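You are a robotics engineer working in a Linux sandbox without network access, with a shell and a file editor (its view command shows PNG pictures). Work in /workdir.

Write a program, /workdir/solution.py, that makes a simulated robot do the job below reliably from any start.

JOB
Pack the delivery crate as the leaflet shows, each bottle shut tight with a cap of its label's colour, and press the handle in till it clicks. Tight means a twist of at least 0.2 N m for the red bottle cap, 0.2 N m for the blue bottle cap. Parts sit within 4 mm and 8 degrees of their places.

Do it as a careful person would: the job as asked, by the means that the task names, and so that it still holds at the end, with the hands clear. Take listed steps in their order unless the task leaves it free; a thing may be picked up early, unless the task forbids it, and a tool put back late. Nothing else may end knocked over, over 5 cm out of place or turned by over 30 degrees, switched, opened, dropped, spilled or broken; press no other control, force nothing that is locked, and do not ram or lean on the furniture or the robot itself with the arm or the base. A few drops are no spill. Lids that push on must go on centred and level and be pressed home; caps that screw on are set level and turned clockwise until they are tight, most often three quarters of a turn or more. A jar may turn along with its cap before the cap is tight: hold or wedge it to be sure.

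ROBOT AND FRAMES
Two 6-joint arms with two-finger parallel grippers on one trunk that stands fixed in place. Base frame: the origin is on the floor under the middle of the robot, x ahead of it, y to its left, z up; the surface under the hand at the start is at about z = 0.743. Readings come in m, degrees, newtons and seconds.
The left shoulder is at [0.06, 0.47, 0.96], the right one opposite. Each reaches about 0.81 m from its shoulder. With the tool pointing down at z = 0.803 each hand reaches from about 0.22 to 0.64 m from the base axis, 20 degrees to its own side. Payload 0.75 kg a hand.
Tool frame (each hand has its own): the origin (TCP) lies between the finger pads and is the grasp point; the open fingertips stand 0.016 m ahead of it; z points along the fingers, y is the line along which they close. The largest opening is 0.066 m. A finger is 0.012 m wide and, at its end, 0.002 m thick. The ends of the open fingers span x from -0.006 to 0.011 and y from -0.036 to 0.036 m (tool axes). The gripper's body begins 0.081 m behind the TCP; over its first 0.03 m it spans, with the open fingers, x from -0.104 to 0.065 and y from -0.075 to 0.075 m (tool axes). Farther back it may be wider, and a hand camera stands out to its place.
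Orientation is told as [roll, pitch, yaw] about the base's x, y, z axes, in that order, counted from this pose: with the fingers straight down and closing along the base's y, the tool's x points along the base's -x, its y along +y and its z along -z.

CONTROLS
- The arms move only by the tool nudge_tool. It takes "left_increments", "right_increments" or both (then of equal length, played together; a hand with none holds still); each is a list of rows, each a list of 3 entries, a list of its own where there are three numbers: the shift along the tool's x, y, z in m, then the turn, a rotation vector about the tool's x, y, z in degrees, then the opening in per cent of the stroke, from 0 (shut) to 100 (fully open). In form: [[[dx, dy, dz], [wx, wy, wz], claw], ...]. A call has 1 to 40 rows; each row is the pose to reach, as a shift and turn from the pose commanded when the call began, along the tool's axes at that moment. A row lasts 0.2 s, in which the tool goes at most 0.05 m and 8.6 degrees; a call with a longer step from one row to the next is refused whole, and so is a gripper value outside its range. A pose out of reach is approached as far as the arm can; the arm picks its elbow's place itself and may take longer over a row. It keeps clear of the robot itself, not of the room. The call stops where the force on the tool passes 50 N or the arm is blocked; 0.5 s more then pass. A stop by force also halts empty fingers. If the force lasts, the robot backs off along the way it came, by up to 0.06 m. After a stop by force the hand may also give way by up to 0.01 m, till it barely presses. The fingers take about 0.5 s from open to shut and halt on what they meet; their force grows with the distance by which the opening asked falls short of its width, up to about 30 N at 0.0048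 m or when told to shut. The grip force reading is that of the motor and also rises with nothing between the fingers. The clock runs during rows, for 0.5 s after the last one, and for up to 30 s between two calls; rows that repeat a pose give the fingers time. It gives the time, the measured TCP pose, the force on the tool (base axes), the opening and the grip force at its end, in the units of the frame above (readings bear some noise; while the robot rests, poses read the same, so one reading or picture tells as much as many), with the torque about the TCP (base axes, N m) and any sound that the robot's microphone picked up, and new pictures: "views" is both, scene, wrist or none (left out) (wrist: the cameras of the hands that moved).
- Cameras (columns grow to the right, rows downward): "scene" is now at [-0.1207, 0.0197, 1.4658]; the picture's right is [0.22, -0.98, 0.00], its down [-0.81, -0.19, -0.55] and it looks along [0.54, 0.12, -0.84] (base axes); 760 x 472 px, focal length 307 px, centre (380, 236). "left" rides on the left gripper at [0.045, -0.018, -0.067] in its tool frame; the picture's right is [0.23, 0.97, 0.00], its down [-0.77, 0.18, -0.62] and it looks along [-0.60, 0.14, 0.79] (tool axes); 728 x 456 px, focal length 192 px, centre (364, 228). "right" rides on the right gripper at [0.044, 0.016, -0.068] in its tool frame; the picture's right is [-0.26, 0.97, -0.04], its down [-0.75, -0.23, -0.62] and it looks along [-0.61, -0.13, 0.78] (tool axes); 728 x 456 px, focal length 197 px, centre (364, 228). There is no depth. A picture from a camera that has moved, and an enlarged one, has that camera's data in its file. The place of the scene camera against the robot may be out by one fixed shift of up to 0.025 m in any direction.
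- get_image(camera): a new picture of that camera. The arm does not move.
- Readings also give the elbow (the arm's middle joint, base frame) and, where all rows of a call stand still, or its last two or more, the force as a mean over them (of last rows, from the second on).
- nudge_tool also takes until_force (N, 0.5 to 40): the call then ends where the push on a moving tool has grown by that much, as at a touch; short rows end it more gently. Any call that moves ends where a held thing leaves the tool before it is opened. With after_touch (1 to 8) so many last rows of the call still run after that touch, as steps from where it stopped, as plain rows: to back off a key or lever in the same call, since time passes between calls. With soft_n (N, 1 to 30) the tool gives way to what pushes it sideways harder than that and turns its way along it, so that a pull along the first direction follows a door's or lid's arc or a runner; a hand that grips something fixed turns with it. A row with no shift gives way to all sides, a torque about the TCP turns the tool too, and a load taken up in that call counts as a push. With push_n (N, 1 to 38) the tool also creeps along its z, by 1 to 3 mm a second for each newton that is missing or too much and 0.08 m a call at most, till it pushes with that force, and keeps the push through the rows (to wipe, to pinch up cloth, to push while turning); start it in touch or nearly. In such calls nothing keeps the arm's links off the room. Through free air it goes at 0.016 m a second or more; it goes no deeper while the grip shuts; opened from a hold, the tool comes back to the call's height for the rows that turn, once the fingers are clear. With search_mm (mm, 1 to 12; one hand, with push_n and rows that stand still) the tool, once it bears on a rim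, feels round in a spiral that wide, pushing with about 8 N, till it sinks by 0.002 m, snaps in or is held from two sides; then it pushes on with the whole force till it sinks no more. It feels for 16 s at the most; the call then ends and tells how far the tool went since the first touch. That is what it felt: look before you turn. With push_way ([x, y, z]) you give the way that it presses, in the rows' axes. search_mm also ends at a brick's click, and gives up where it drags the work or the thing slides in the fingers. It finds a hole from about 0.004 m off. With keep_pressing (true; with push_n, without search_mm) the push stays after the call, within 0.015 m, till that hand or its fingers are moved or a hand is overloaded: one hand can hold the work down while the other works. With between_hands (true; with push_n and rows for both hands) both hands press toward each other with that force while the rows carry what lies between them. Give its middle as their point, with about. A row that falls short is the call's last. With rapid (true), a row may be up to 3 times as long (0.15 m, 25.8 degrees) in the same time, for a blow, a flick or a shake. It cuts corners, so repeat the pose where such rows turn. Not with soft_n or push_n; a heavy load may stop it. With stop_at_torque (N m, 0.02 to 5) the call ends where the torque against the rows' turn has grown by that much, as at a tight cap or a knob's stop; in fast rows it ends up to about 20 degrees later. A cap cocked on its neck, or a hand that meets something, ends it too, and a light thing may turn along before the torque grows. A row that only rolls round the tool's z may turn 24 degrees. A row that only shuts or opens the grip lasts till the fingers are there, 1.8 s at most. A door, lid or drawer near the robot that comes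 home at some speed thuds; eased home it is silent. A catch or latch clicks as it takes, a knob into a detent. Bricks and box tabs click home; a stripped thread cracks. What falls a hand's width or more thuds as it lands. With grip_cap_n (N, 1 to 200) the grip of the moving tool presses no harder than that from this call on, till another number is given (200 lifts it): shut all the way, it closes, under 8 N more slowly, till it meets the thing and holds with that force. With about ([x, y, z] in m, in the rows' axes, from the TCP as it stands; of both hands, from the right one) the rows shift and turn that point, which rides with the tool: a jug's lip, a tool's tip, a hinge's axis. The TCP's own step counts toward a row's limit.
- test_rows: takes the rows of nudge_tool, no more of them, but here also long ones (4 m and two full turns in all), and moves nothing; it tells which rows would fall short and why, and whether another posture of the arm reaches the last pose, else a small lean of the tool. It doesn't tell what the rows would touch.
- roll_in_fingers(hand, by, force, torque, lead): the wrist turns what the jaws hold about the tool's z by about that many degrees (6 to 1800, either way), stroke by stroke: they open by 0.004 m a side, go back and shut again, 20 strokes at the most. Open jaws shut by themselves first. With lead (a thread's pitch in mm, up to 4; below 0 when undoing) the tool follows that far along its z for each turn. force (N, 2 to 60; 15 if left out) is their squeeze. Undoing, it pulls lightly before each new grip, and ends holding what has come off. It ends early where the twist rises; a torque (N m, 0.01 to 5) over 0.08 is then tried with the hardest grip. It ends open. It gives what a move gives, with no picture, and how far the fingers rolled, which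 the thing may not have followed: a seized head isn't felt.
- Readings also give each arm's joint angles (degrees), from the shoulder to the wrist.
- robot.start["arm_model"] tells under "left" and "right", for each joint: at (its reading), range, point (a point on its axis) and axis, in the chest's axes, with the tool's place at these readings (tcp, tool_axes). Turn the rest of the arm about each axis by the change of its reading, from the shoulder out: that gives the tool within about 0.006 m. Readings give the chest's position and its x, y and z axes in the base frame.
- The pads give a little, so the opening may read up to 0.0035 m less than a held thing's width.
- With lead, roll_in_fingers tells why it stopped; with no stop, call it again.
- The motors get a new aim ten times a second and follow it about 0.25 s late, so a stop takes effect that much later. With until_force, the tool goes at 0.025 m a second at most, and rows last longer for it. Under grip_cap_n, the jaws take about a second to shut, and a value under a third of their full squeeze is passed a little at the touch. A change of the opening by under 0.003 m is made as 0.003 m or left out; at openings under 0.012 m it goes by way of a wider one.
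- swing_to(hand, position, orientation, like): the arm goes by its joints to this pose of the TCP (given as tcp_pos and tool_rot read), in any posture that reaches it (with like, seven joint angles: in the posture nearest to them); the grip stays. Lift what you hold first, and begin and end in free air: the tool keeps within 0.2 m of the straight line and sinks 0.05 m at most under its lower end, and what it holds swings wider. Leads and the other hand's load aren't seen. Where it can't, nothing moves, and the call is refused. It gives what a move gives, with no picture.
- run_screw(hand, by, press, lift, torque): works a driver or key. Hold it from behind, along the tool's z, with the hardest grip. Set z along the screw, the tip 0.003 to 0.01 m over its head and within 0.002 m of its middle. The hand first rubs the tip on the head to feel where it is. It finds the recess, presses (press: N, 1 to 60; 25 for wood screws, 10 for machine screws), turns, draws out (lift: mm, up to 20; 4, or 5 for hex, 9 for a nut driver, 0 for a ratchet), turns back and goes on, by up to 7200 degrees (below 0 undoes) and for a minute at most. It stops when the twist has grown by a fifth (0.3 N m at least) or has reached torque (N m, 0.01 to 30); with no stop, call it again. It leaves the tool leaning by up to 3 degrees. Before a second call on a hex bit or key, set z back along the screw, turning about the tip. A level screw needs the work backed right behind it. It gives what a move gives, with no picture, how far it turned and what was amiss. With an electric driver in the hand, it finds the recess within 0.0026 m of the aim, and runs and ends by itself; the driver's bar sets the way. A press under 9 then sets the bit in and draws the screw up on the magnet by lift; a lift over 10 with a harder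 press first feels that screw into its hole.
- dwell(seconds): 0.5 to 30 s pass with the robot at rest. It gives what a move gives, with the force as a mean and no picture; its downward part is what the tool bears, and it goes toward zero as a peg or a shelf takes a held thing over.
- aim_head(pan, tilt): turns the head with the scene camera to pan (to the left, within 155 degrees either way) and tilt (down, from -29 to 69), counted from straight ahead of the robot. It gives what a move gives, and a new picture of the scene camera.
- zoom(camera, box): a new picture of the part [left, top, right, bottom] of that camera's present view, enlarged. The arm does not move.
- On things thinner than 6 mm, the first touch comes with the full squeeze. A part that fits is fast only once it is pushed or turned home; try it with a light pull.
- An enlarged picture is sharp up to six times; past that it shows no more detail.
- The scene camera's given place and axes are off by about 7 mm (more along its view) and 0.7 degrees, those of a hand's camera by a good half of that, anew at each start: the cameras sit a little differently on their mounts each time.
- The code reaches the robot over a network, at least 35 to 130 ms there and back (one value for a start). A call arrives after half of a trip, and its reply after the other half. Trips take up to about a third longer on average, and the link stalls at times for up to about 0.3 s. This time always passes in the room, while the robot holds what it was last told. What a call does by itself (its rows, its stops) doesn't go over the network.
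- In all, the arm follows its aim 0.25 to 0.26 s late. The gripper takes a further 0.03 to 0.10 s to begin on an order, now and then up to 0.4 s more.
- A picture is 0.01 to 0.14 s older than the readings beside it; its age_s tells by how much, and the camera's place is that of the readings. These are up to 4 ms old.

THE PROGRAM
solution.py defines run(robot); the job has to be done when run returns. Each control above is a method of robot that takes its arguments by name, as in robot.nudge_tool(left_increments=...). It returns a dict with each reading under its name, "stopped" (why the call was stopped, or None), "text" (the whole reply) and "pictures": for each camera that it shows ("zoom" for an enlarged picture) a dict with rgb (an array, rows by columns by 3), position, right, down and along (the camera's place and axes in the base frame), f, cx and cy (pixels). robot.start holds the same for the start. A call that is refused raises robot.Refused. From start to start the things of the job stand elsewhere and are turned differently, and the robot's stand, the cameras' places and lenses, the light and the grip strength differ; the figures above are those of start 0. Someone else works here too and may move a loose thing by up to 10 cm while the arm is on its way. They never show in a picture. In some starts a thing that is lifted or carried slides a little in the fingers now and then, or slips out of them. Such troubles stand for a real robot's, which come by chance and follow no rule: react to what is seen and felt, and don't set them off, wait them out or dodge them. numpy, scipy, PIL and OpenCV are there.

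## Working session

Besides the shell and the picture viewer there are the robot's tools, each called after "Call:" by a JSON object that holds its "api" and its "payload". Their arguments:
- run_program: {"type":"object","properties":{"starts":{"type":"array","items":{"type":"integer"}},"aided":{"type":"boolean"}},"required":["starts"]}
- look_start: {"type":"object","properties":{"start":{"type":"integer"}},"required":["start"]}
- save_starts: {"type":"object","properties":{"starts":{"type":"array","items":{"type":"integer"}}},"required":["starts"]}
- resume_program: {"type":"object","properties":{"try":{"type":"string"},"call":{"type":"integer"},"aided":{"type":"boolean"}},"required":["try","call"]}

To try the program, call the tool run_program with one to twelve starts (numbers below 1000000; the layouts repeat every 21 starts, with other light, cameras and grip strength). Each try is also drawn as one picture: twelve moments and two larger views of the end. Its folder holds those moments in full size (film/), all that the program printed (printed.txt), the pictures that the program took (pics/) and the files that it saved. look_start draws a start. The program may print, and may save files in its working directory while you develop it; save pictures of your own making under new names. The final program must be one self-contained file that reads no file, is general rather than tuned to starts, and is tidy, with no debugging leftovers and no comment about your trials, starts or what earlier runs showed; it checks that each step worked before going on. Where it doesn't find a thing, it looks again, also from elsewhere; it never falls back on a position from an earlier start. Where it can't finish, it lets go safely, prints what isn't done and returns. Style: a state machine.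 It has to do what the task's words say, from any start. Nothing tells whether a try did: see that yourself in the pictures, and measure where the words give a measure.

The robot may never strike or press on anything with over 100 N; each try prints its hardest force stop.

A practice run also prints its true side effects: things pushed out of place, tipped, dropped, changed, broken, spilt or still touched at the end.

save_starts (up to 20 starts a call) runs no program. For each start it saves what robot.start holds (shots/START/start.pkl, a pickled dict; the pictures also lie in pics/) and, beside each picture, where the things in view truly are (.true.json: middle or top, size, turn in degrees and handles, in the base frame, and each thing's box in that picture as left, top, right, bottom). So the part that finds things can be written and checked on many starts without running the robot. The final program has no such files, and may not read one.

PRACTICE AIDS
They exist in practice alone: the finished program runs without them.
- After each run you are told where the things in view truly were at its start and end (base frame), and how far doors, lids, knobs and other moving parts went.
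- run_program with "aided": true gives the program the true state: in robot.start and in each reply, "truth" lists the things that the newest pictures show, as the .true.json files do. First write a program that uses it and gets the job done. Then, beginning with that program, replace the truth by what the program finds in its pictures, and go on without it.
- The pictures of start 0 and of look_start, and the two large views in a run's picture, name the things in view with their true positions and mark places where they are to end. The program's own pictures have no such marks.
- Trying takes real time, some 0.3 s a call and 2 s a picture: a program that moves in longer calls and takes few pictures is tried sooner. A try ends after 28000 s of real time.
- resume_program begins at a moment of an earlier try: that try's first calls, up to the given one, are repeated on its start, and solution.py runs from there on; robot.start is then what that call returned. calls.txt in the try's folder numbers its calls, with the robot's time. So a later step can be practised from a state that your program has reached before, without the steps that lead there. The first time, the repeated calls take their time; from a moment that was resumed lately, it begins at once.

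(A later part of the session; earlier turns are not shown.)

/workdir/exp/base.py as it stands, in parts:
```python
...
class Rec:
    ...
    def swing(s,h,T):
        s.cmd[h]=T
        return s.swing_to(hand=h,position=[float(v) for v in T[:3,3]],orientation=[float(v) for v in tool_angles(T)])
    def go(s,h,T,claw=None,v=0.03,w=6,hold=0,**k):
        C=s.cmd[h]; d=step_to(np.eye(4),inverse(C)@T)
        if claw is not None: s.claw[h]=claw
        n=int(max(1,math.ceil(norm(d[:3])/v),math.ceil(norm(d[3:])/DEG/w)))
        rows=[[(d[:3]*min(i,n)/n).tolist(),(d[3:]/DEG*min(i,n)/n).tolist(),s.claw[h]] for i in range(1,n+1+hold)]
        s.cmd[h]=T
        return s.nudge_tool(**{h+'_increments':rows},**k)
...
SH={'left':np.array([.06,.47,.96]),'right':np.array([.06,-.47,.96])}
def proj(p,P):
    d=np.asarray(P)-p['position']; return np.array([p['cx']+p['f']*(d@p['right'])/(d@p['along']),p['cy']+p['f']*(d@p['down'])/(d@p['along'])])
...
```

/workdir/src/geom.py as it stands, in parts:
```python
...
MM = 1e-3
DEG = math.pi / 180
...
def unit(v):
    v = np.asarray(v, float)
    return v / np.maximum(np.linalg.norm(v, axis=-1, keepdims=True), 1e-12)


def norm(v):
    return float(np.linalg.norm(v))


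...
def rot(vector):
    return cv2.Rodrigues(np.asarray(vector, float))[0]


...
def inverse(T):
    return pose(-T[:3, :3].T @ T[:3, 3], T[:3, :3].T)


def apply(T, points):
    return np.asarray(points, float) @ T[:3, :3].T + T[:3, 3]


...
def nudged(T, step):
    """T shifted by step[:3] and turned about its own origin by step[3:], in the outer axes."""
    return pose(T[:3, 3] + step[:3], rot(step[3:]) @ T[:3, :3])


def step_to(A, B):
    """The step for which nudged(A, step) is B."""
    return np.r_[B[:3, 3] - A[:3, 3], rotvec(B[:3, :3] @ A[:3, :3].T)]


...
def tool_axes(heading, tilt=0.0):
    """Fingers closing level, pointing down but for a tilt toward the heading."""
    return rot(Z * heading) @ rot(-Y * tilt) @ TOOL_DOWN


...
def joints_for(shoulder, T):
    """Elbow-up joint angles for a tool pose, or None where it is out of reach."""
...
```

```bash
cd /workdir
cat > src/models.py <<'E'


# ---------------------------------------------------------------- shapes

GREEN, WOOD, RED, BLUE, CYAN, BROWN, GREY, YELLOW, BLACK, OPAQUE, CLEAR = range(11)


class Solid:
    """A convex piece of one colour, given by its corners in mm.

    OPAQUE pieces only hide what is behind them, CLEAR ones only take up room."""

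    def __init__(self, corners, colour, traced=True):
        self.corners = np.asarray(corners, float) * MM
        self.colour = colour
        self.traced = traced and colour < OPAQUE
        self.middle = (self.corners.min(0) + self.corners.max(0)) / 2
        self.radius = np.linalg.norm(self.corners - self.middle, axis=1).max()
        hull = ConvexHull(self.corners)
        planes, face = np.unique(np.round(hull.equations, 6) + 0.0, axis=0, return_inverse=True)
        self.normals, self.offsets = planes[:, :3], -planes[:, 3]
        self.edges = []
        for i, (triangle, others) in enumerate(zip(hull.simplices, hull.neighbors)):
            for k, j in enumerate(others):
                sides = self.normals[face[i]], self.normals[face[j]]
                if j > i and sides[0] @ sides[1] < 0.99999:
                    self.edges.append((*self.corners[np.delete(triangle, k)], *sides))

    def edge_points(self, spacing):
        """Rows of point, direction of its edge and the normals of the two faces there."""
        rows = []
        for a, b, n1, n2 in self.edges:
            count = max(1, round(norm(b - a) / spacing))
            rows += [(a + (b - a) * (k + 0.5) / count, unit(b - a), n1, n2) for k in range(count)]
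        return np.array(rows)


class Shape:
    """A rigid set of solids with its origin in the middle of its foot."""

    def __init__(self, name, solids, symmetry=1):
        self.name, self.solids, self.symmetry = name, solids, symmetry
        self.corners = np.vstack([s.corners for s in solids])
        self.low, self.high = self.corners.min(0), self.corners.max(0)
        self.middle, self.radius = (self.low + self.high) / 2, norm(self.high - self.low) / 2
        traced = [(s.edge_points(2 * MM), s.colour) for s in solids if s.traced]
        self.trace = np.vstack([np.zeros((0, 4, 3))] + [rows for rows, _ in traced])
        self.trace_colour = np.array([colour for rows, colour in traced for _ in rows], int)
        skin = np.vstack([self.corners] + [s.edge_points(5 * MM)[:, 0] for s in solids])
        self.skin = skin[np.unique(np.round(skin / (4 * MM)), axis=0, return_index=True)[1]]


def span(extent):
    return (-extent / 2, extent / 2) if np.isscalar(extent) else extent


def box(x, y, z):
    return list(itertools.product(span(x), span(y), span(z)))


def plate(x, y, z):
    return list(itertools.product(span(x), span(y), [z]))


def ring(diameter, z, sides=40):
    return [(diameter / 2 * math.cos(a), diameter / 2 * math.sin(a), z)
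            for a in np.arange(sides) * 2 * math.pi / sides]


def rounded_square(side, radius, z):
    core = side / 2 - radius
    return [(i * (core + radius * math.cos(a)), j * (core + radius * math.sin(a)), z)
            for i in (-1, 1) for j in (-1, 1) for a in np.linspace(0, math.pi / 2, 6)]


def crate_shape():
    solids = [Solid(box(174, 140, (0, 6)), WOOD)]
    for s, colour in ((-1, RED), (1, BLUE)):
        solids += [Solid(box(160, (63 * s, 70 * s), (6, 66)), WOOD),
                   Solid(box((80 * s, 87 * s), 140, (6, 66)), colour),
                   Solid(box((97 * s, 101 * s), 29, (8, 56)), OPAQUE)]
        for t in (-1, 1):
            solids += [Solid(box((77 * s, 80 * s), (3.7 * t, 63 * t), (6, 61)), colour),
                       Solid(box((20.8 * t, 77 * t), (60 * s, 63 * s), (6, 61)), WOOD),
                       Solid(box((87 * s, 97 * s), (11 * t, 14.5 * t), (8, 56)), OPAQUE)]
        solids.append(Solid(box(26.8, (60 * s, 63 * s), (6, 61)), WOOD))
    return Shape("crate", solids)


def bottle_shape(name, label, drink):
    def body(z0, z1, side=54):
        return rounded_square(side, 6, z0) + rounded_square(side, 6, z1)

    return Shape(name, [Solid(body(1, 60, 53), drink), Solid(body(60, 94), label),
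                        Solid(body(94, 98) + ring(49, 110) + ring(31, 120), drink, traced=False),
                        Solid(ring(30, 120, 16) + ring(30, 137.7, 16), CLEAR)], symmetry=4)


def cap_shape(name, colour):
    return Shape(name, [Solid(ring(35.5, 0) + ring(35.5, 16.7), colour)], symmetry=0)


def handle_shape():
    bar = [(x, y, 163 + z) for x in (-88, 88) for y, z, _ in ring(18, 0, 24)]
    legs = [Solid(box((88 * s, 96 * s), 20, (0, 174.5)), WOOD) for s in (-1, 1)]
    return Shape("handle", legs + [Solid(bar, BROWN)], symmetry=2)


def finger_shape(s):
    """The finger on the side s of the tool's y, with the jaws shut."""
    tip = plate((-5.0, 4.8), (0, 1.6 * s), 16)
    waist = plate((-15.5, 17.5), (3.7 * s, 17.5 * s), -30)
    root = plate((-28, 31), (5 * s, 27 * s), -54)
    return Shape("finger", [Solid(tip + waist, BLACK), Solid(waist + root, OPAQUE),
                            Solid(root + plate((-25, 28), (6 * s, 28 * s), -84), OPAQUE)])


CRATE = crate_shape()
LONG_DIVIDER = Shape("long divider", [Solid(box(157.8, 6, (0, 25)), WOOD), Solid(box(26.8, 6, (25, 50)), WOOD)]
                     + [Solid(box((20.8 * s, 78.9 * s), 6, (25, 50)), WOOD) for s in (-1, 1)], symmetry=2)
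SHORT_DIVIDER = Shape("short divider", [Solid(box(123.8, 6, (25, 50)), WOOD)]
                      + [Solid(box((3.7 * s, 61.9 * s), 6, (0, 25)), WOOD) for s in (-1, 1)], symmetry=2)
STAND = Shape("stand", [Solid(box(80, 104, (0, 6)), WOOD)]
              + [Solid(box(80, (y + 4 * s, y + 12 * s), (6, 20)), WOOD) for y in (-40, 0, 40) for s in (-1, 1)],
              symmetry=2)
ICE_PACK = Shape("ice pack", [Solid(box(53.5, 25.5, (0, 89)), CYAN),
                              Solid(ring(12, 89, 12) + ring(12, 96, 12), OPAQUE)], symmetry=2)
BOTTLE = {RED: bottle_shape("red bottle", RED, BLACK), BLUE: bottle_shape("blue bottle", BLUE, WOOD)}
CAP = {RED: cap_shape("red cap", RED), BLUE: cap_shape("blue cap", BLUE)}
HANDLE = handle_shape()
FINGERS = {s: finger_shape(s) for s in (-1, 1)}
PALM = Shape("palm", [Solid(box((-32, 36), 156, (-118, -80)), OPAQUE),
                      Solid(box((-108, -30), 50, (-152, -94)), OPAQUE),
                      Solid(box((-34, 24), 60, (-225, -118)), OPAQUE)])
LENS_HOUSING = Shape("camera", [Solid(box(22, 22, (-24, -1)), OPAQUE)])
LIMB = Shape("limb", [Solid(box(64, 80, (-20, 320)), OPAQUE)])
PLATFORM = Shape("platform", [Solid(box((-300, 170), 1160, (800, 840)), OPAQUE)])
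E
cat > src/vision.py <<'E'


# ---------------------------------------------------------------- frames and pictures

class Frame:
    """A pose T in its parent's frame (in the base frame if it has no parent)."""

    def __init__(self, T, parent=None):
        self.T, self.parent = T, parent

    @property
    def pose(self):
        return self.T if self.parent is None else self.parent.pose @ self.T

    def put(self, T, parent=None):
        """Set the pose in the base frame, and ride on parent from now on."""
        self.T, self.parent = (T if parent is None else inverse(parent.pose) @ T), parent

    def rides_on(self, frame):
        return self is frame or (self.parent is not None and self.parent.rides_on(frame))


class Body(Frame):
    def __init__(self, shape, T, parent=None, scale=1.0):
        super().__init__(T, parent)
        self.shape, self.scale = shape, scale

    def point(self, local):
        return apply(self.pose, np.asarray(local) * self.scale)

    @property
    def middle(self):
        return self.point(self.shape.middle)

    def distance(self, points, far=0.03):
        """How far each point lies outside of the body, at least; no more than far is told."""
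        local = apply(inverse(self.pose), points) / self.scale
        result = np.full(len(local), far / self.scale)
        near = np.all((local > self.shape.low - far) & (local < self.shape.high + far), axis=1)
        if near.any():
            each = [(local[near] @ s.normals.T - s.offsets).max(1) for s in self.shape.solids]
            result[near] = np.minimum(result[near], np.min(each, axis=0))
        return result * self.scale


# Each colour is a stretch between two points (log red/green, log blue/green), from shade to full light.
HUES = {GREEN: ((-0.24, -0.25), (-0.36, -0.27)), WOOD: ((0.13, -0.40), (0.36, -0.48)),
        RED: ((0.70, -0.05), (1.50, 0.15)), BLUE: ((-0.40, 0.42), (-0.75, 0.85)),
        CYAN: ((-0.42, 0.03), (-0.80, 0.05)), BROWN: ((0.47, -0.28), (0.60, -0.36)),
        GREY: ((0.0, 0.03), (0.02, -0.10)), YELLOW: ((-0.06, -0.60), (0.35, -1.40))}


def colour_table():
    grid = np.stack(np.meshgrid(*[np.linspace(-2, 2, 201)] * 2, indexing="ij"), axis=-1)
    gaps = []
    for a, b in np.array([HUES[c] for c in range(len(HUES))]):
        along = np.clip((grid - a) @ (b - a) / ((b - a) @ (b - a)), 0, 1)
        gaps.append(np.linalg.norm(grid - a - along[..., None] * (b - a), axis=-1))
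    weights = np.exp((np.min(gaps, axis=0) - np.array(gaps)) / 0.04)
    shares = weights / weights.sum(0)
    shares[WOOD] += 0.6 * shares[BROWN]
    return np.concatenate([shares, shares[[GREY]], 0 * shares[:2]]).astype(np.float32)


COLOUR_TABLE = colour_table()


def chroma(rgb):
    logs = np.log(rgb + 5.0)
    return logs[..., 0] - logs[..., 1], logs[..., 2] - logs[..., 1]


def camera_pose(data):
    axes = np.c_[data["right"], data["down"], data["along"]]
    return pose(data["position"], Rotation.from_matrix(axes).as_matrix())


class Camera(Frame):
    def __init__(self, name, data, T, parent=None):
        super().__init__(T, parent)
        self.name, self.f, self.centre = name, data["f"], np.array([data["cx"], data["cy"]])
        self.size = np.array(data["rgb"].shape[1::-1])
        self.gains = np.ones(3, np.float32)
        self.balance(data["rgb"])

    def balance(self, rgb):
        """Take out the colour cast, going by the green of the table."""
        rgb = cv2.blur(rgb.astype(np.float32), (5, 5))[::3, ::3].reshape(-1, 3)
        hues = np.stack(chroma(rgb[rgb[:, 1] > 35]), axis=1)
        goal = np.mean(HUES[GREEN], axis=0)
        peak = goal - 0.03
        for radius in (0.2, 0.15, 0.1, 0.1, 0.07, 0.07):
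            near = hues[np.linalg.norm(hues - peak, axis=1) < radius]
            if len(near) < 300:
                return
            peak = np.median(near, axis=0)
        self.gains = np.exp([goal[0] - peak[0], 0, goal[1] - peak[1]]).astype(np.float32)


class Picture:
    """Valid for as long as its camera stays where it is."""

    def __init__(self, camera, data):
        self.camera, self.f = camera, data["f"]
        self.centre = np.array([data["cx"], data["cy"]]) - 0.5
        self.rgb = cv2.GaussianBlur(data["rgb"].astype(np.float32) * camera.gains, (0, 0), 0.7)
        self.size = np.array(self.rgb.shape[1::-1])
        self.level = float(np.percentile(self.rgb[::8, ::8, 1], 85))

    def project(self, points):
        local = apply(inverse(self.camera.pose), points)
        depth = local[..., 2]
        return self.centre + self.f * local[..., :2] / np.maximum(depth, 1e-3)[..., None], depth

    def rays(self, pixels):
        """Directions whose length along the camera's axis is one."""
        flat = (np.asarray(pixels, float) - self.centre) / self.f
        return np.concatenate([flat, np.ones(flat.shape[:-1] + (1,))], axis=-1) @ self.camera.pose[:3, :3].T

    def on_level(self, pixels, z):
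        eye, rays = self.camera.pose[:3, 3], self.rays(pixels)
        return eye + rays * ((z - eye[2]) / np.minimum(rays[..., 2], -1e-3))[..., None]

    def contains(self, pixels, margin=3):
        return np.all((pixels > margin) & (pixels < self.size - 1 - margin), axis=-1)

    def sample(self, pixels):
        flat = np.asarray(pixels, np.float32).reshape(-1, 2)
        rows = np.resize(flat, (len(flat) // 1024 + 1, 1024, 2))
        values = cv2.remap(self.rgb, rows, None, cv2.INTER_LINEAR, borderMode=cv2.BORDER_REPLICATE)
        return values.reshape(-1, 3)[:len(flat)].reshape(np.shape(pixels)[:-1] + (3,))

    def likeness(self, rgb, colour):
        """From 0 to 1, how much these values look like that colour (one, or one for each)."""
        a, b = (np.clip((c + 2) * 50 + 0.5, 0, 200).astype(int) for c in chroma(rgb))
        share = COLOUR_TABLE[colour, a, b]
        light = rgb.max(-1) / self.level
        black = np.maximum(share * np.clip((0.8 - light) / 0.25, 0, 1), np.clip((0.4 - light) / 0.15, 0, 1))
        return np.where(colour == BLACK, black, share)


def cast(eye, rays, bodies):
    """What each ray meets first: how far (in ray lengths), which body, its colour and normal there."""
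    count = len(rays)
    depth, owner = np.full(count, np.inf), np.full(count, -1)
    colour, normal = np.full(count, GREEN), np.tile(Z, (count, 1))
    ways = unit(rays)

    def passing(offset, radius, directions):
        if norm(offset) <= radius:
            return np.arange(len(directions))
        return np.flatnonzero(directions @ offset > math.sqrt(offset @ offset - radius ** 2))

    for index, body in enumerate(bodies):
        near = passing(body.middle - eye, body.shape.radius * body.scale, ways)
        if not len(near):
            continue
        T = body.pose
        origin = (eye - T[:3, 3]) @ T[:3, :3] / body.scale
        local, local_ways = rays[near] @ T[:3, :3] / body.scale, ways[near] @ T[:3, :3]
        for solid in body.shape.solids:
            some = passing(solid.middle - origin, solid.radius, local_ways)
            if solid.colour == CLEAR or not len(some):
                continue
            slope = local[some] @ solid.normals.T + 1e-12
            reach = (solid.offsets - solid.normals @ origin) / slope
            entries = np.where(slope < 0, reach, -np.inf)
            entry = entries.max(1)
            rows = near[some]
            hit = (entry > 0) & (entry < np.where(slope > 0, reach, np.inf).min(1)) & (entry < depth[rows])
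            rows = rows[hit]
            depth[rows], owner[rows], colour[rows] = entry[hit], index, solid.colour
            normal[rows] = solid.normals[entries[hit].argmax(1)] @ T[:3, :3].T
    return depth, owner, colour, normal


# ---------------------------------------------------------------- fitting shapes to edges

class Outline:
    """The points on a body's edges that a picture should show, with what lies on either side."""

    def __init__(self, body, picture, others, most=500):
        self.body, self.picture = body, picture
        bodies = [body] + [b for b in others if b is not body]
        eye, axes = picture.camera.pose[:3, 3], body.pose[:3, :3]
        trace = body.shape.trace
        points = body.point(trace[:, 0])
        way, n1, n2 = (trace[:, k] @ axes.T for k in (1, 2, 3))
        seen1, seen2 = (((eye - points) * n).sum(1) > 0 for n in (n1, n2))
        pixels, depth = picture.project(points)
        sharp = (n1 * n2).sum(1) < 0.85
        rows = np.flatnonzero(((seen1 != seen2) | (sharp & seen1)) & (depth > 0.02) & picture.contains(pixels))
        rows = rows[np.unique(np.round(pixels[rows] / 2.5), axis=0, return_index=True)[1]]
        points, pixels, depth = points[rows], pixels[rows], depth[rows]
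        along = unit(picture.project(points + way[rows] * 1e-4)[0] - pixels)
        across = np.stack([along[:, 1], -along[:, 0]], axis=1)
        probes = np.concatenate([pixels - 1.3 * across, pixels + 1.3 * across, pixels])
        far, owner, colour, normal = (v.reshape((3, -1) + v.shape[1:]) if len(rows) else np.zeros((3,) + v.shape, v.dtype)
                                      for v in cast(eye, picture.rays(probes), bodies))
        own = body.shape.trace_colour[rows]
        fits = (owner[:2] == 0) & (colour[:2] == own)
        gap = np.where(fits, np.abs(np.minimum(far[:2], 9) - depth), 99)
        inner, each = gap.argmin(0), np.arange(len(rows))
        outer = 1 - inner
        beyond = colour[outer, each]
        rise = normal[inner, each, 2] - normal[outer, each, 2]
        bent = (normal[0] * normal[1]).sum(1) < 0.85
        keep = (fits.any(0) & (far[2] > depth - 0.7 * MM) & (beyond != OPAQUE)
                & ((beyond != own) | (bent & (own != BLACK)))
                & ((owner[outer, each] == 0) | (far[outer, each] > depth - 1.5 * MM)))
        keep = np.flatnonzero(keep)
        self.length = len(keep)
        keep = keep[np.linspace(0, len(keep) - 1, min(most, len(keep))).astype(int)]
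        self.local, self.colour = trace[rows[keep], 0], own[keep]
        self.outward = (across * np.where(inner == 0, 1, -1)[:, None])[keep]
        self.border = (beyond != own)[keep]
        self.brighter = np.where(np.abs(rise) > 0.6, np.sign(rise), 0)[keep]

    def match(self, reach):
        """For each point the likeliest edge within reach pixels: how far out it lies, and how sure it is."""
        picture = self.picture
        pixels = picture.project(self.body.point(self.local))[0]
        steps = np.arange(-math.ceil(reach) - 3, math.ceil(reach) + 4)
        line = pixels[:, None] + steps[:, None] * self.outward[:, None]
        along = self.outward[:, None, ::-1] * (1, -1)
        profile = sum(picture.sample(line + k * along) for k in (-1.5, 0, 1.5)) / 3
        change = (profile[:, 2:] - profile[:, :-2]) / np.sqrt((profile[:, 1:-1].max(-1, keepdims=True) + 15) * picture.level)
        slope = np.linalg.norm(change, axis=-1)
        before, here, after = slope[:, 1:-3], slope[:, 2:-2], slope[:, 3:-1]
        like = picture.likeness(profile, self.colour[:, None])
        inside, outside = np.maximum(like[:, 1:-5], like[:, :-6]), np.minimum(like[:, 5:-1], like[:, 6:])
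        right_way = change.sum(-1)[:, 2:-2] * self.brighter[:, None] <= 0
        sure = np.where(self.border[:, None], inside * (1 - outside), inside * right_way)
        sure = sure * np.clip((here - 0.025) / 0.06, 0, 1) * ((here >= before) & (here > after))
        best = (sure * here ** 0.3 / (1 + (steps[3:-3] / reach) ** 2)).argmax(1)
        a, b, c, sure = (v[np.arange(len(best)), best] for v in (before, here, after, sure))
        return steps[3:-3][best] + 0.5 * (a - c) / np.minimum(a - 2 * b + c, -1e-6) * (sure > 0), sure

    def agreement(self, slack=0.6 * MM):
        """The share of the outline that the picture bears out."""
        if not len(self.local):
            return 0.0
        depth = self.picture.project(self.body.point(self.local))[1]
        tolerance = 1.0 + slack * self.picture.f / depth
        offset, sure = self.match(float(np.median(tolerance)) + 0.5)
        weight = np.where(self.border, 1.0, 0.5)
        return float(weight @ ((np.abs(offset) < tolerance) & (sure > 0.2)) / weight.sum())


class Unknown:
    """A frame that a fit may move. The columns of spread are the steps (base axes, about pivot) of one sigma."""

    def __init__(self, frame, spread, pivot=None):
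        spread = np.asarray(spread, float)
        spread = np.diag(spread)[:, spread > 0] if spread.ndim == 1 else spread.copy()
        if pivot is not None:
            spread[:3] += np.cross(spread[3:].T, frame.pose[:3, 3] - pivot).T
        self.frame, self.start = frame, frame.T
        self.spread = self.outer_axes().T @ spread
        self.value = np.zeros(spread.shape[1])

    def outer_axes(self):
        parent = self.frame.parent
        return np.eye(6) if parent is None else np.kron(np.eye(2), parent.pose[:3, :3])

    def set(self, value):
        self.value = value
        self.frame.T = nudged(self.start, self.spread @ value)

    def effect(self, outline, points, pull):
        sign = int(outline.body.rides_on(self.frame)) - int(outline.picture.camera.rides_on(self.frame))
        if not sign:
            return np.zeros((len(points), len(self.value)))
        return sign * np.c_[pull, np.cross(points - self.frame.pose[:3, 3], pull)] @ self.outer_axes() @ self.spread


class UnknownScale:
    """The common size of some bodies."""

    def __init__(self, bodies, spread):
        self.bodies, self.spread, self.start, self.value = bodies, spread, bodies[0].scale, np.zeros(1)

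    def set(self, value):
        self.value = value
        for body in self.bodies:
            body.scale = self.start * math.exp(self.spread * value[0])

    def effect(self, outline, points, pull):
        growth = ((points - outline.body.pose[:3, 3]) * pull).sum(1, keepdims=True)
        return growth * self.spread * (outline.body in self.bodies)


def loose(shift, turn):
    return np.array([shift] * 3 + [turn] * 3)


def sliding(shift, turn):
    return np.array([shift, shift, 0, 0, 0, turn])


def fit(pictures, bodies, unknowns, scene, reaches=(6, 4, 2.5, 1.5, 1), most=400):
    """Move the unknowns till the bodies' edges lie on the pictures' edges, seeking reaches mm around.

    Gives the covariance of the unknowns' values."""
    ends = np.cumsum([len(u.value) for u in unknowns])
    normal = np.eye(ends[-1])
    for reach in reaches:
        matches = []
        for picture, body in itertools.product(pictures, bodies):
            outline = Outline(body, picture, scene, most)
            if len(outline.local) < 8:
                continue
            pixels, depth = picture.project(body.point(outline.local))
            fineness = picture.f / np.median(depth) * MM
            radius = float(np.clip(reach * max(fineness, picture.f / 200), 2, 30))
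            offset, sure = outline.match(radius)
            sure = sure * np.where(outline.border, 1.0, 0.6 if reach < 3 else 0.15)
            sure *= min(1.0, 60 / len(sure)) / (0.5 ** 2 + (0.3 * fineness) ** 2)
            matches.append((outline, pixels + offset[:, None] * outline.outward, sure, radius))
        for tighten in (1.0, 0.6, 0.4, 0.3):
            values = np.concatenate([u.value for u in unknowns])
            normal, right = np.eye(len(values)), -values
            for outline, targets, sure, radius in matches:
                picture = outline.picture
                points = outline.body.point(outline.local)
                pixels, depth = picture.project(points)
                miss = ((targets - pixels) * outline.outward).sum(1)
                inward = -((pixels - picture.centre) * outline.outward).sum(1)
                pull = np.c_[outline.outward * picture.f, inward] / depth[:, None] @ picture.camera.pose[:3, :3].T
                J = np.hstack([u.effect(outline, points, pull) for u in unknowns])
                weight = sure / (1 + (miss / max(0.8, radius * tighten)) ** 2) ** 2 / max(1.0, reach / 2) ** 2
                normal += J.T @ (J * weight[:, None])
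                right += J.T @ (miss * weight)
            values = values + np.linalg.solve(normal, right)
            for unknown, value in zip(unknowns, np.split(values, ends[:-1])):
                unknown.set(value)
    return np.linalg.inv(normal)
E
cat > tools/dev.py <<'E'
import sys,pickle,os,time,json
sys.path.insert(0,'/workdir/tools')
for _m in open('/workdir/src/ORDER').read().split():
    exec(compile(open(f'/workdir/src/{_m}.py').read(),f'src/{_m}.py','exec'))
np.set_printoptions(suppress=True,linewidth=200,precision=2)
exec(open('/workdir/tools/common.py').read())
E
cat > tools/common.py <<'E'
SCALES=np.array([1.,1.057,0.93,0.972,0.936,1.027,0.94,0.954,1.02,1.007,1.021,0.953,0.908,0.915,0.941,0.968,0.915,0.924,0.93,1.051,0.926])*1.024
TRUE_SHAPES={'long divider':LONG_DIVIDER,'short divider':SHORT_DIVIDER,'ice pack':ICE_PACK,'black coffee bottle':BOTTLE[RED],'milk coffee bottle':BOTTLE[BLUE],'red bottle cap':CAP[RED],'blue bottle cap':CAP[BLUE],'carrying handle':HANDLE,'delivery crate':CRATE,'slotted stand':STAND}
def true_bodies(things,s):
    out=[]
    for t in things:
        if t['name'] not in TRUE_SHAPES: continue
        sh=TRUE_SHAPES[t['name']]; yaw=t['yaw']*DEG+(math.pi/2 if sh is ICE_PACK else 0)
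        R=rot(Z*yaw)
        if sh is HANDLE and t['tilt']>45: R=R@rot(X*math.pi/2)
        p=np.array(t['centre'])-R@sh.middle*s
        if sh is not HANDLE: p[2]=t['foot_top_z'][0]+0.0003
        out.append(Body(sh,pose(p,R),scale=s))
    return out
def overlay(pic,bodies,scene,k=1,gain=1.5,reach=2.5):
    im=cv2.resize(np.clip(pic.rgb*gain*100/pic.level,0,255).astype(np.uint8)[...,::-1],None,fx=k,fy=k,interpolation=cv2.INTER_CUBIC)
    for b in bodies:
        o=Outline(b,pic,scene,2000)
        if not len(o.local): continue
        px=pic.project(b.point(o.local))[0]; off,sure=o.match(reach)
        for p,f,s,bd in zip(px,off,sure,o.border):
            c=((0,255,0) if bd else (255,255,0)) if s>0.2 and abs(f)<1.5 else (255,0,255)
            q=np.round((p+0.5)*k-0.5).astype(int)
            im[q[1]:q[1]+1+(k>1),q[0]:q[0]+1+(k>1)]=c
    return im
def sheet(ims,cols,name,sc=1):
    ims=[cv2.resize(i,None,fx=sc,fy=sc,interpolation=cv2.INTER_AREA) for i in ims]
    h=max(i.shape[0] for i in ims);w=max(i.shape[1] for i in ims)
    ims=[cv2.copyMakeBorder(i,0,h-i.shape[0],0,w-i.shape[1],0) for i in ims]
    while len(ims)%cols: ims.append(np.zeros_like(ims[0]))
    cv2.imwrite(name,np.vstack([np.hstack(ims[i:i+cols]) for i in range(0,len(ims),cols)]))
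E
echo "geom models vision" > src/ORDER
cat > tools/t1.py <<'E'
from dev import *
L=pickle.load(open('runs/006_start0/log.pkl','rb'))
st=L[0][2]; B=true_bodies(st['truth'],1.024)
cam=Camera('scene',st['pictures']['scene'],camera_pose(st['pictures']['scene'])); print(cam.gains)
pics=[]
for i in (9,10,11,12,13,15):
    d=json.load(open(f'runs/003_start0/pics/{i:03d}_zoom.json')); d['rgb']=cv2.imread(f'runs/003_start0/pics/{i:03d}_zoom.png')[...,::-1]; pics.append(Picture(cam,d))
t=time.time(); T0=cam.T
fit(pics,B,[Unknown(cam,loose(.02,1*DEG))],B,reaches=(15,15,15,10,6,4,2)); print(time.time()-t,step_to(T0,cam.T)/loose(MM,DEG))
P0=[b.T for b in B]
fit(pics,B,[Unknown(cam,loose(.02,1*DEG))]+[Unknown(b,sliding(.0005,.5*DEG)) for b in B],B,reaches=(2,1.5,1)); print(time.time()-t,step_to(T0,cam.T)/loose(MM,DEG))
for b,p in zip(B,P0): print(b.shape.name,(step_to(p,b.T)/loose(MM,DEG))[[0,1,5]],[round(Outline(b,q,B).agreement(),2) for q in pics])
sheet([overlay(p,B,B) for p in pics],2,'tmp/o1.png')
pickle.dump([b.T for b in B],open('tmp/T0.pkl','wb'))
E
python3 tools/t1.py
```

```text
[0.93 1.   0.98]
0.9132876396179199 [ 11.41 -11.15   9.94   0.36   0.25  -0.09]
1.2798726558685303 [ 18.72 -11.05  18.95   0.26   0.93  -0.01]
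long divider [0.58 0.89 0.61] [1.0, 1.0, 0.0, 0.0, 0.0, 1.0]
short divider [0.93 0.46 0.65] [1.0, 0.99, 0.0, 0.0, 0.0, 0.0]
ice pack [1.4  1.77 0.23] [0.0, 1.0, 0.0, 0.77, 0.0, 0.71]
short divider [1.03 0.86 0.62] [1.0, 0.99, 0.0, 0.0, 0.0, 0.0]
ice pack [-3.13 -0.13  0.44] [1.0, 0.0, 0.0, 0.97, 0.0, 0.0]
red bottle [-2.97 -0.64 -1.56] [0.62, 0.0, 0.0, 0.44, 0.0, 0.0]
red bottle [-1.19  0.79 -1.61] [0.54, 0.0, 0.0, 0.49, 0.0, 0.15]
blue bottle [ 0.41 -1.1   1.81] [0.71, 0.0, 0.0, 0.0, 0.41, 0.0]
blue bottle [ 2.43 -0.07 -0.46] [0.0, 0.0, 0.64, 0.0, 0.42, 0.0]
red cap [-1.28 -0.27 -0.04] [0.92, 0.0, 0.0, 0.97, 0.0, 0.0]
red cap [0. 0. 0.] [0.0, 0.0, 0.0, 0.0, 0.0, 0.0]
blue cap [ 0.65 -0.66  0.02] [1.0, 0.0, 1.0, 0.0, 0.0, 0.0]
blue cap [ 0.62 -1.03 -0.  ] [0.0, 0.0, 1.0, 0.0, 0.0, 0.0]
handle [-1.31 -1.26 -0.14] [0.99, 0.0, 0.63, 0.0, 1.0, 0.0]
crate [ 0.92 -0.19 -0.31] [0.79, 0.88, 0.9, 0.66, 0.0, 0.0]
stand [0.91 0.58 0.11] [0.98, 0.98, 0.0, 0.0, 0.0, 0.0]
```

View /workdir/tmp/o1.png

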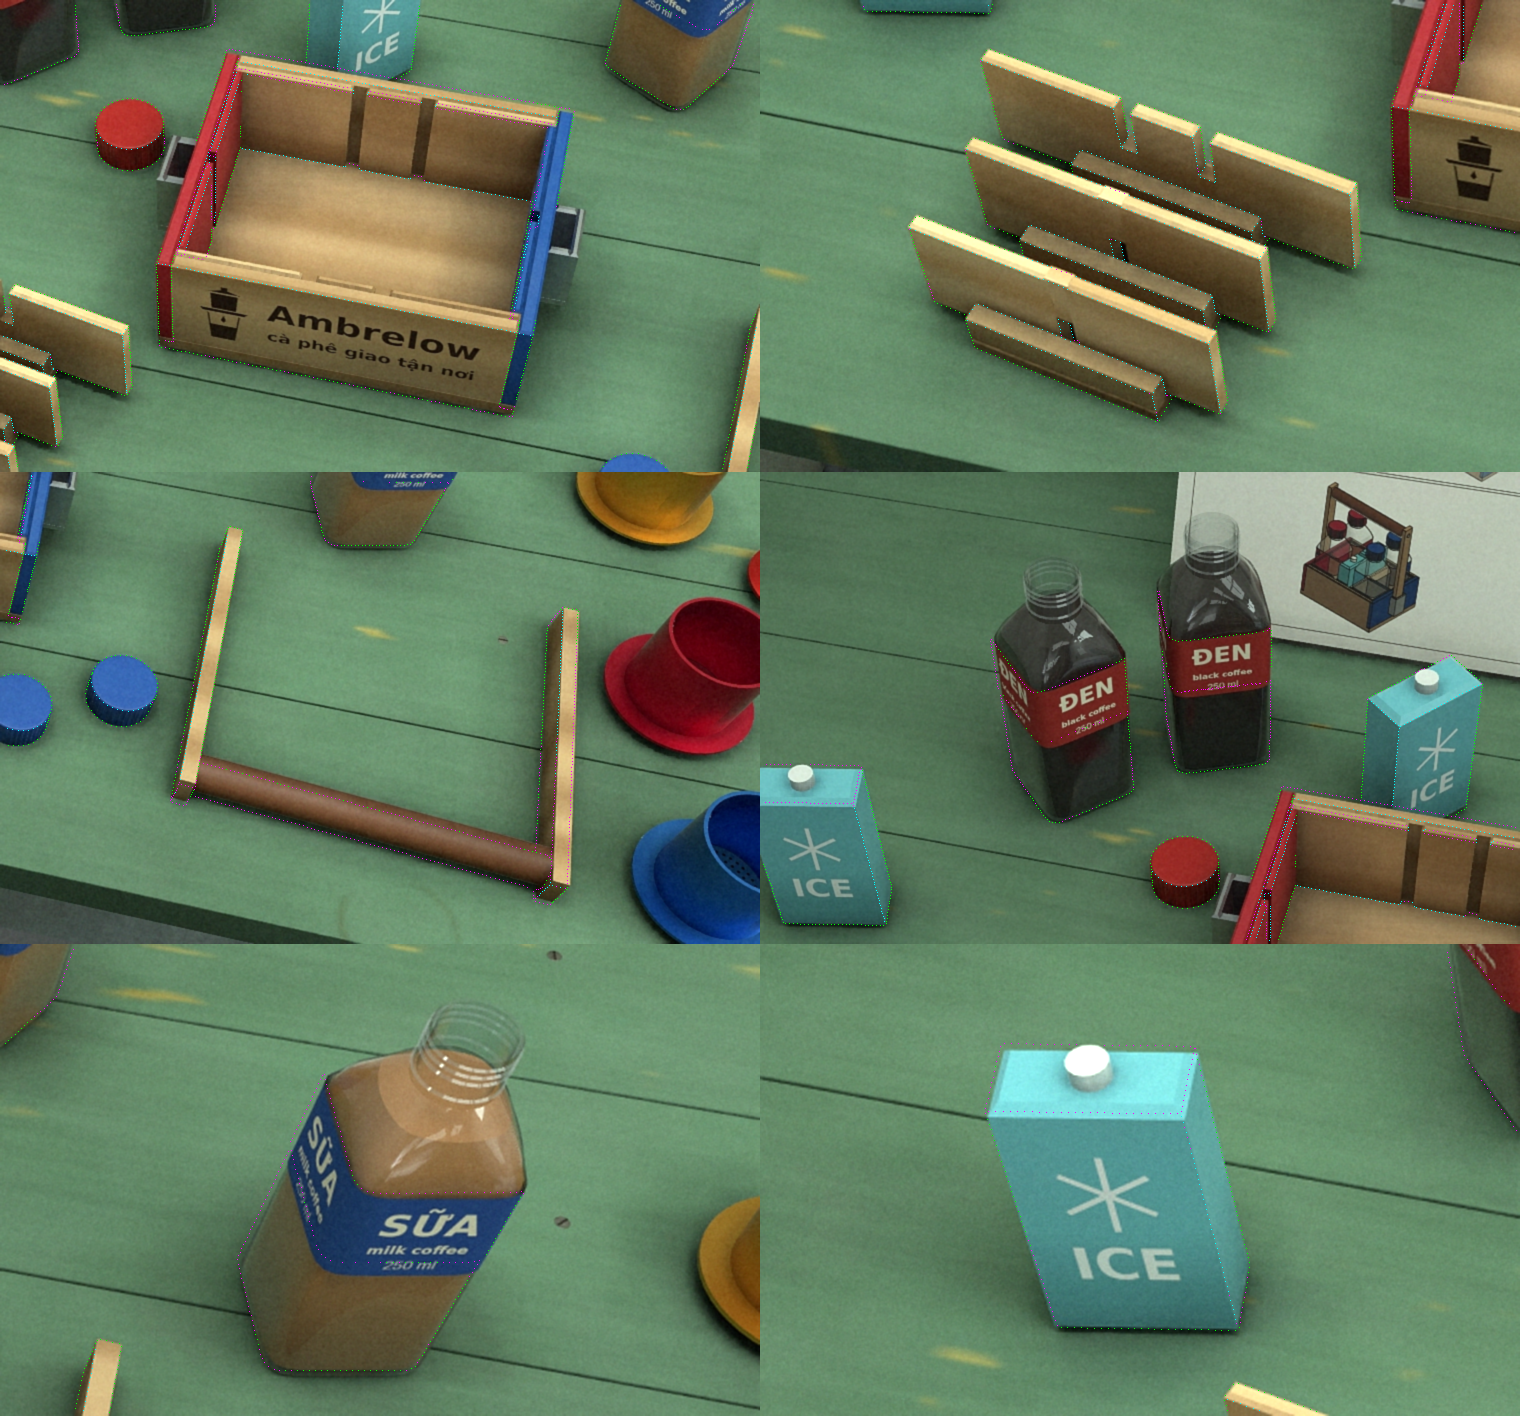

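```bash
cd /workdir
cat > exp/e3.py <<'E'
def main(R):
    rng=np.random.default_rng(int(R.start['pictures']['left']['f']*10))
    park={'left':pose([0.27,0.50,1.08],tool_axes(0)),'right':pose([0.27,-0.47,1.08],tool_axes(0))}
    for h in ('right','left'): R.swing(h,park[h])
    sc=R.aim_head(pan=5,tilt=50)['pictures']['scene']
    px=np.array([proj(sc,p) for p in itertools.product((.19,.75),(-.40,.55),(.73,.88))])
    lo,hi=px.min(0),px.max(0); k=min(760/((hi-lo)[0]/2+2),472/((hi-lo)[1]/2+2)); w,hh=int(760/k),int(472/k); c=((lo+hi)/2).astype(int)
    for u in (c[0]+1-w,c[0]-1):
        for v in (c[1]+1-hh,c[1]-1): R.zoom(camera='scene',box=[int(u),int(v),int(u+w),int(v+hh)])
    for h in ('left','right'):
        n=0
        while n<12:
            P=np.array([rng.uniform(.25,.55),rng.uniform(0,.35) if h=='left' else rng.uniform(-.25,.1),rng.uniform(.96,1.02)])
            az=math.atan2(*(P-SH[h])[1::-1]); tilt=rng.choice([0,0,0,15,30])*DEG
            head=math.atan2(.07-P[1],.55-P[0])+rng.uniform(-50,50)*DEG
            T=pose(P,tool_axes(head,tilt)); q=joints_for(SH[h],T)
            if q is None or q[2]<30*DEG or abs(q[5])>120*DEG: continue
            try:
                R.swing(h,T)
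                R.go(h,T,claw=[100,100,60,100,30,100][n%6],hold=2,views='wrist'); n+=1
            except R.Refused as e: print(e)
        R.swing(h,park[h])
E
cat src/geom.py exp/base.py exp/e3.py > solution.py
```

```text
(no output)
```

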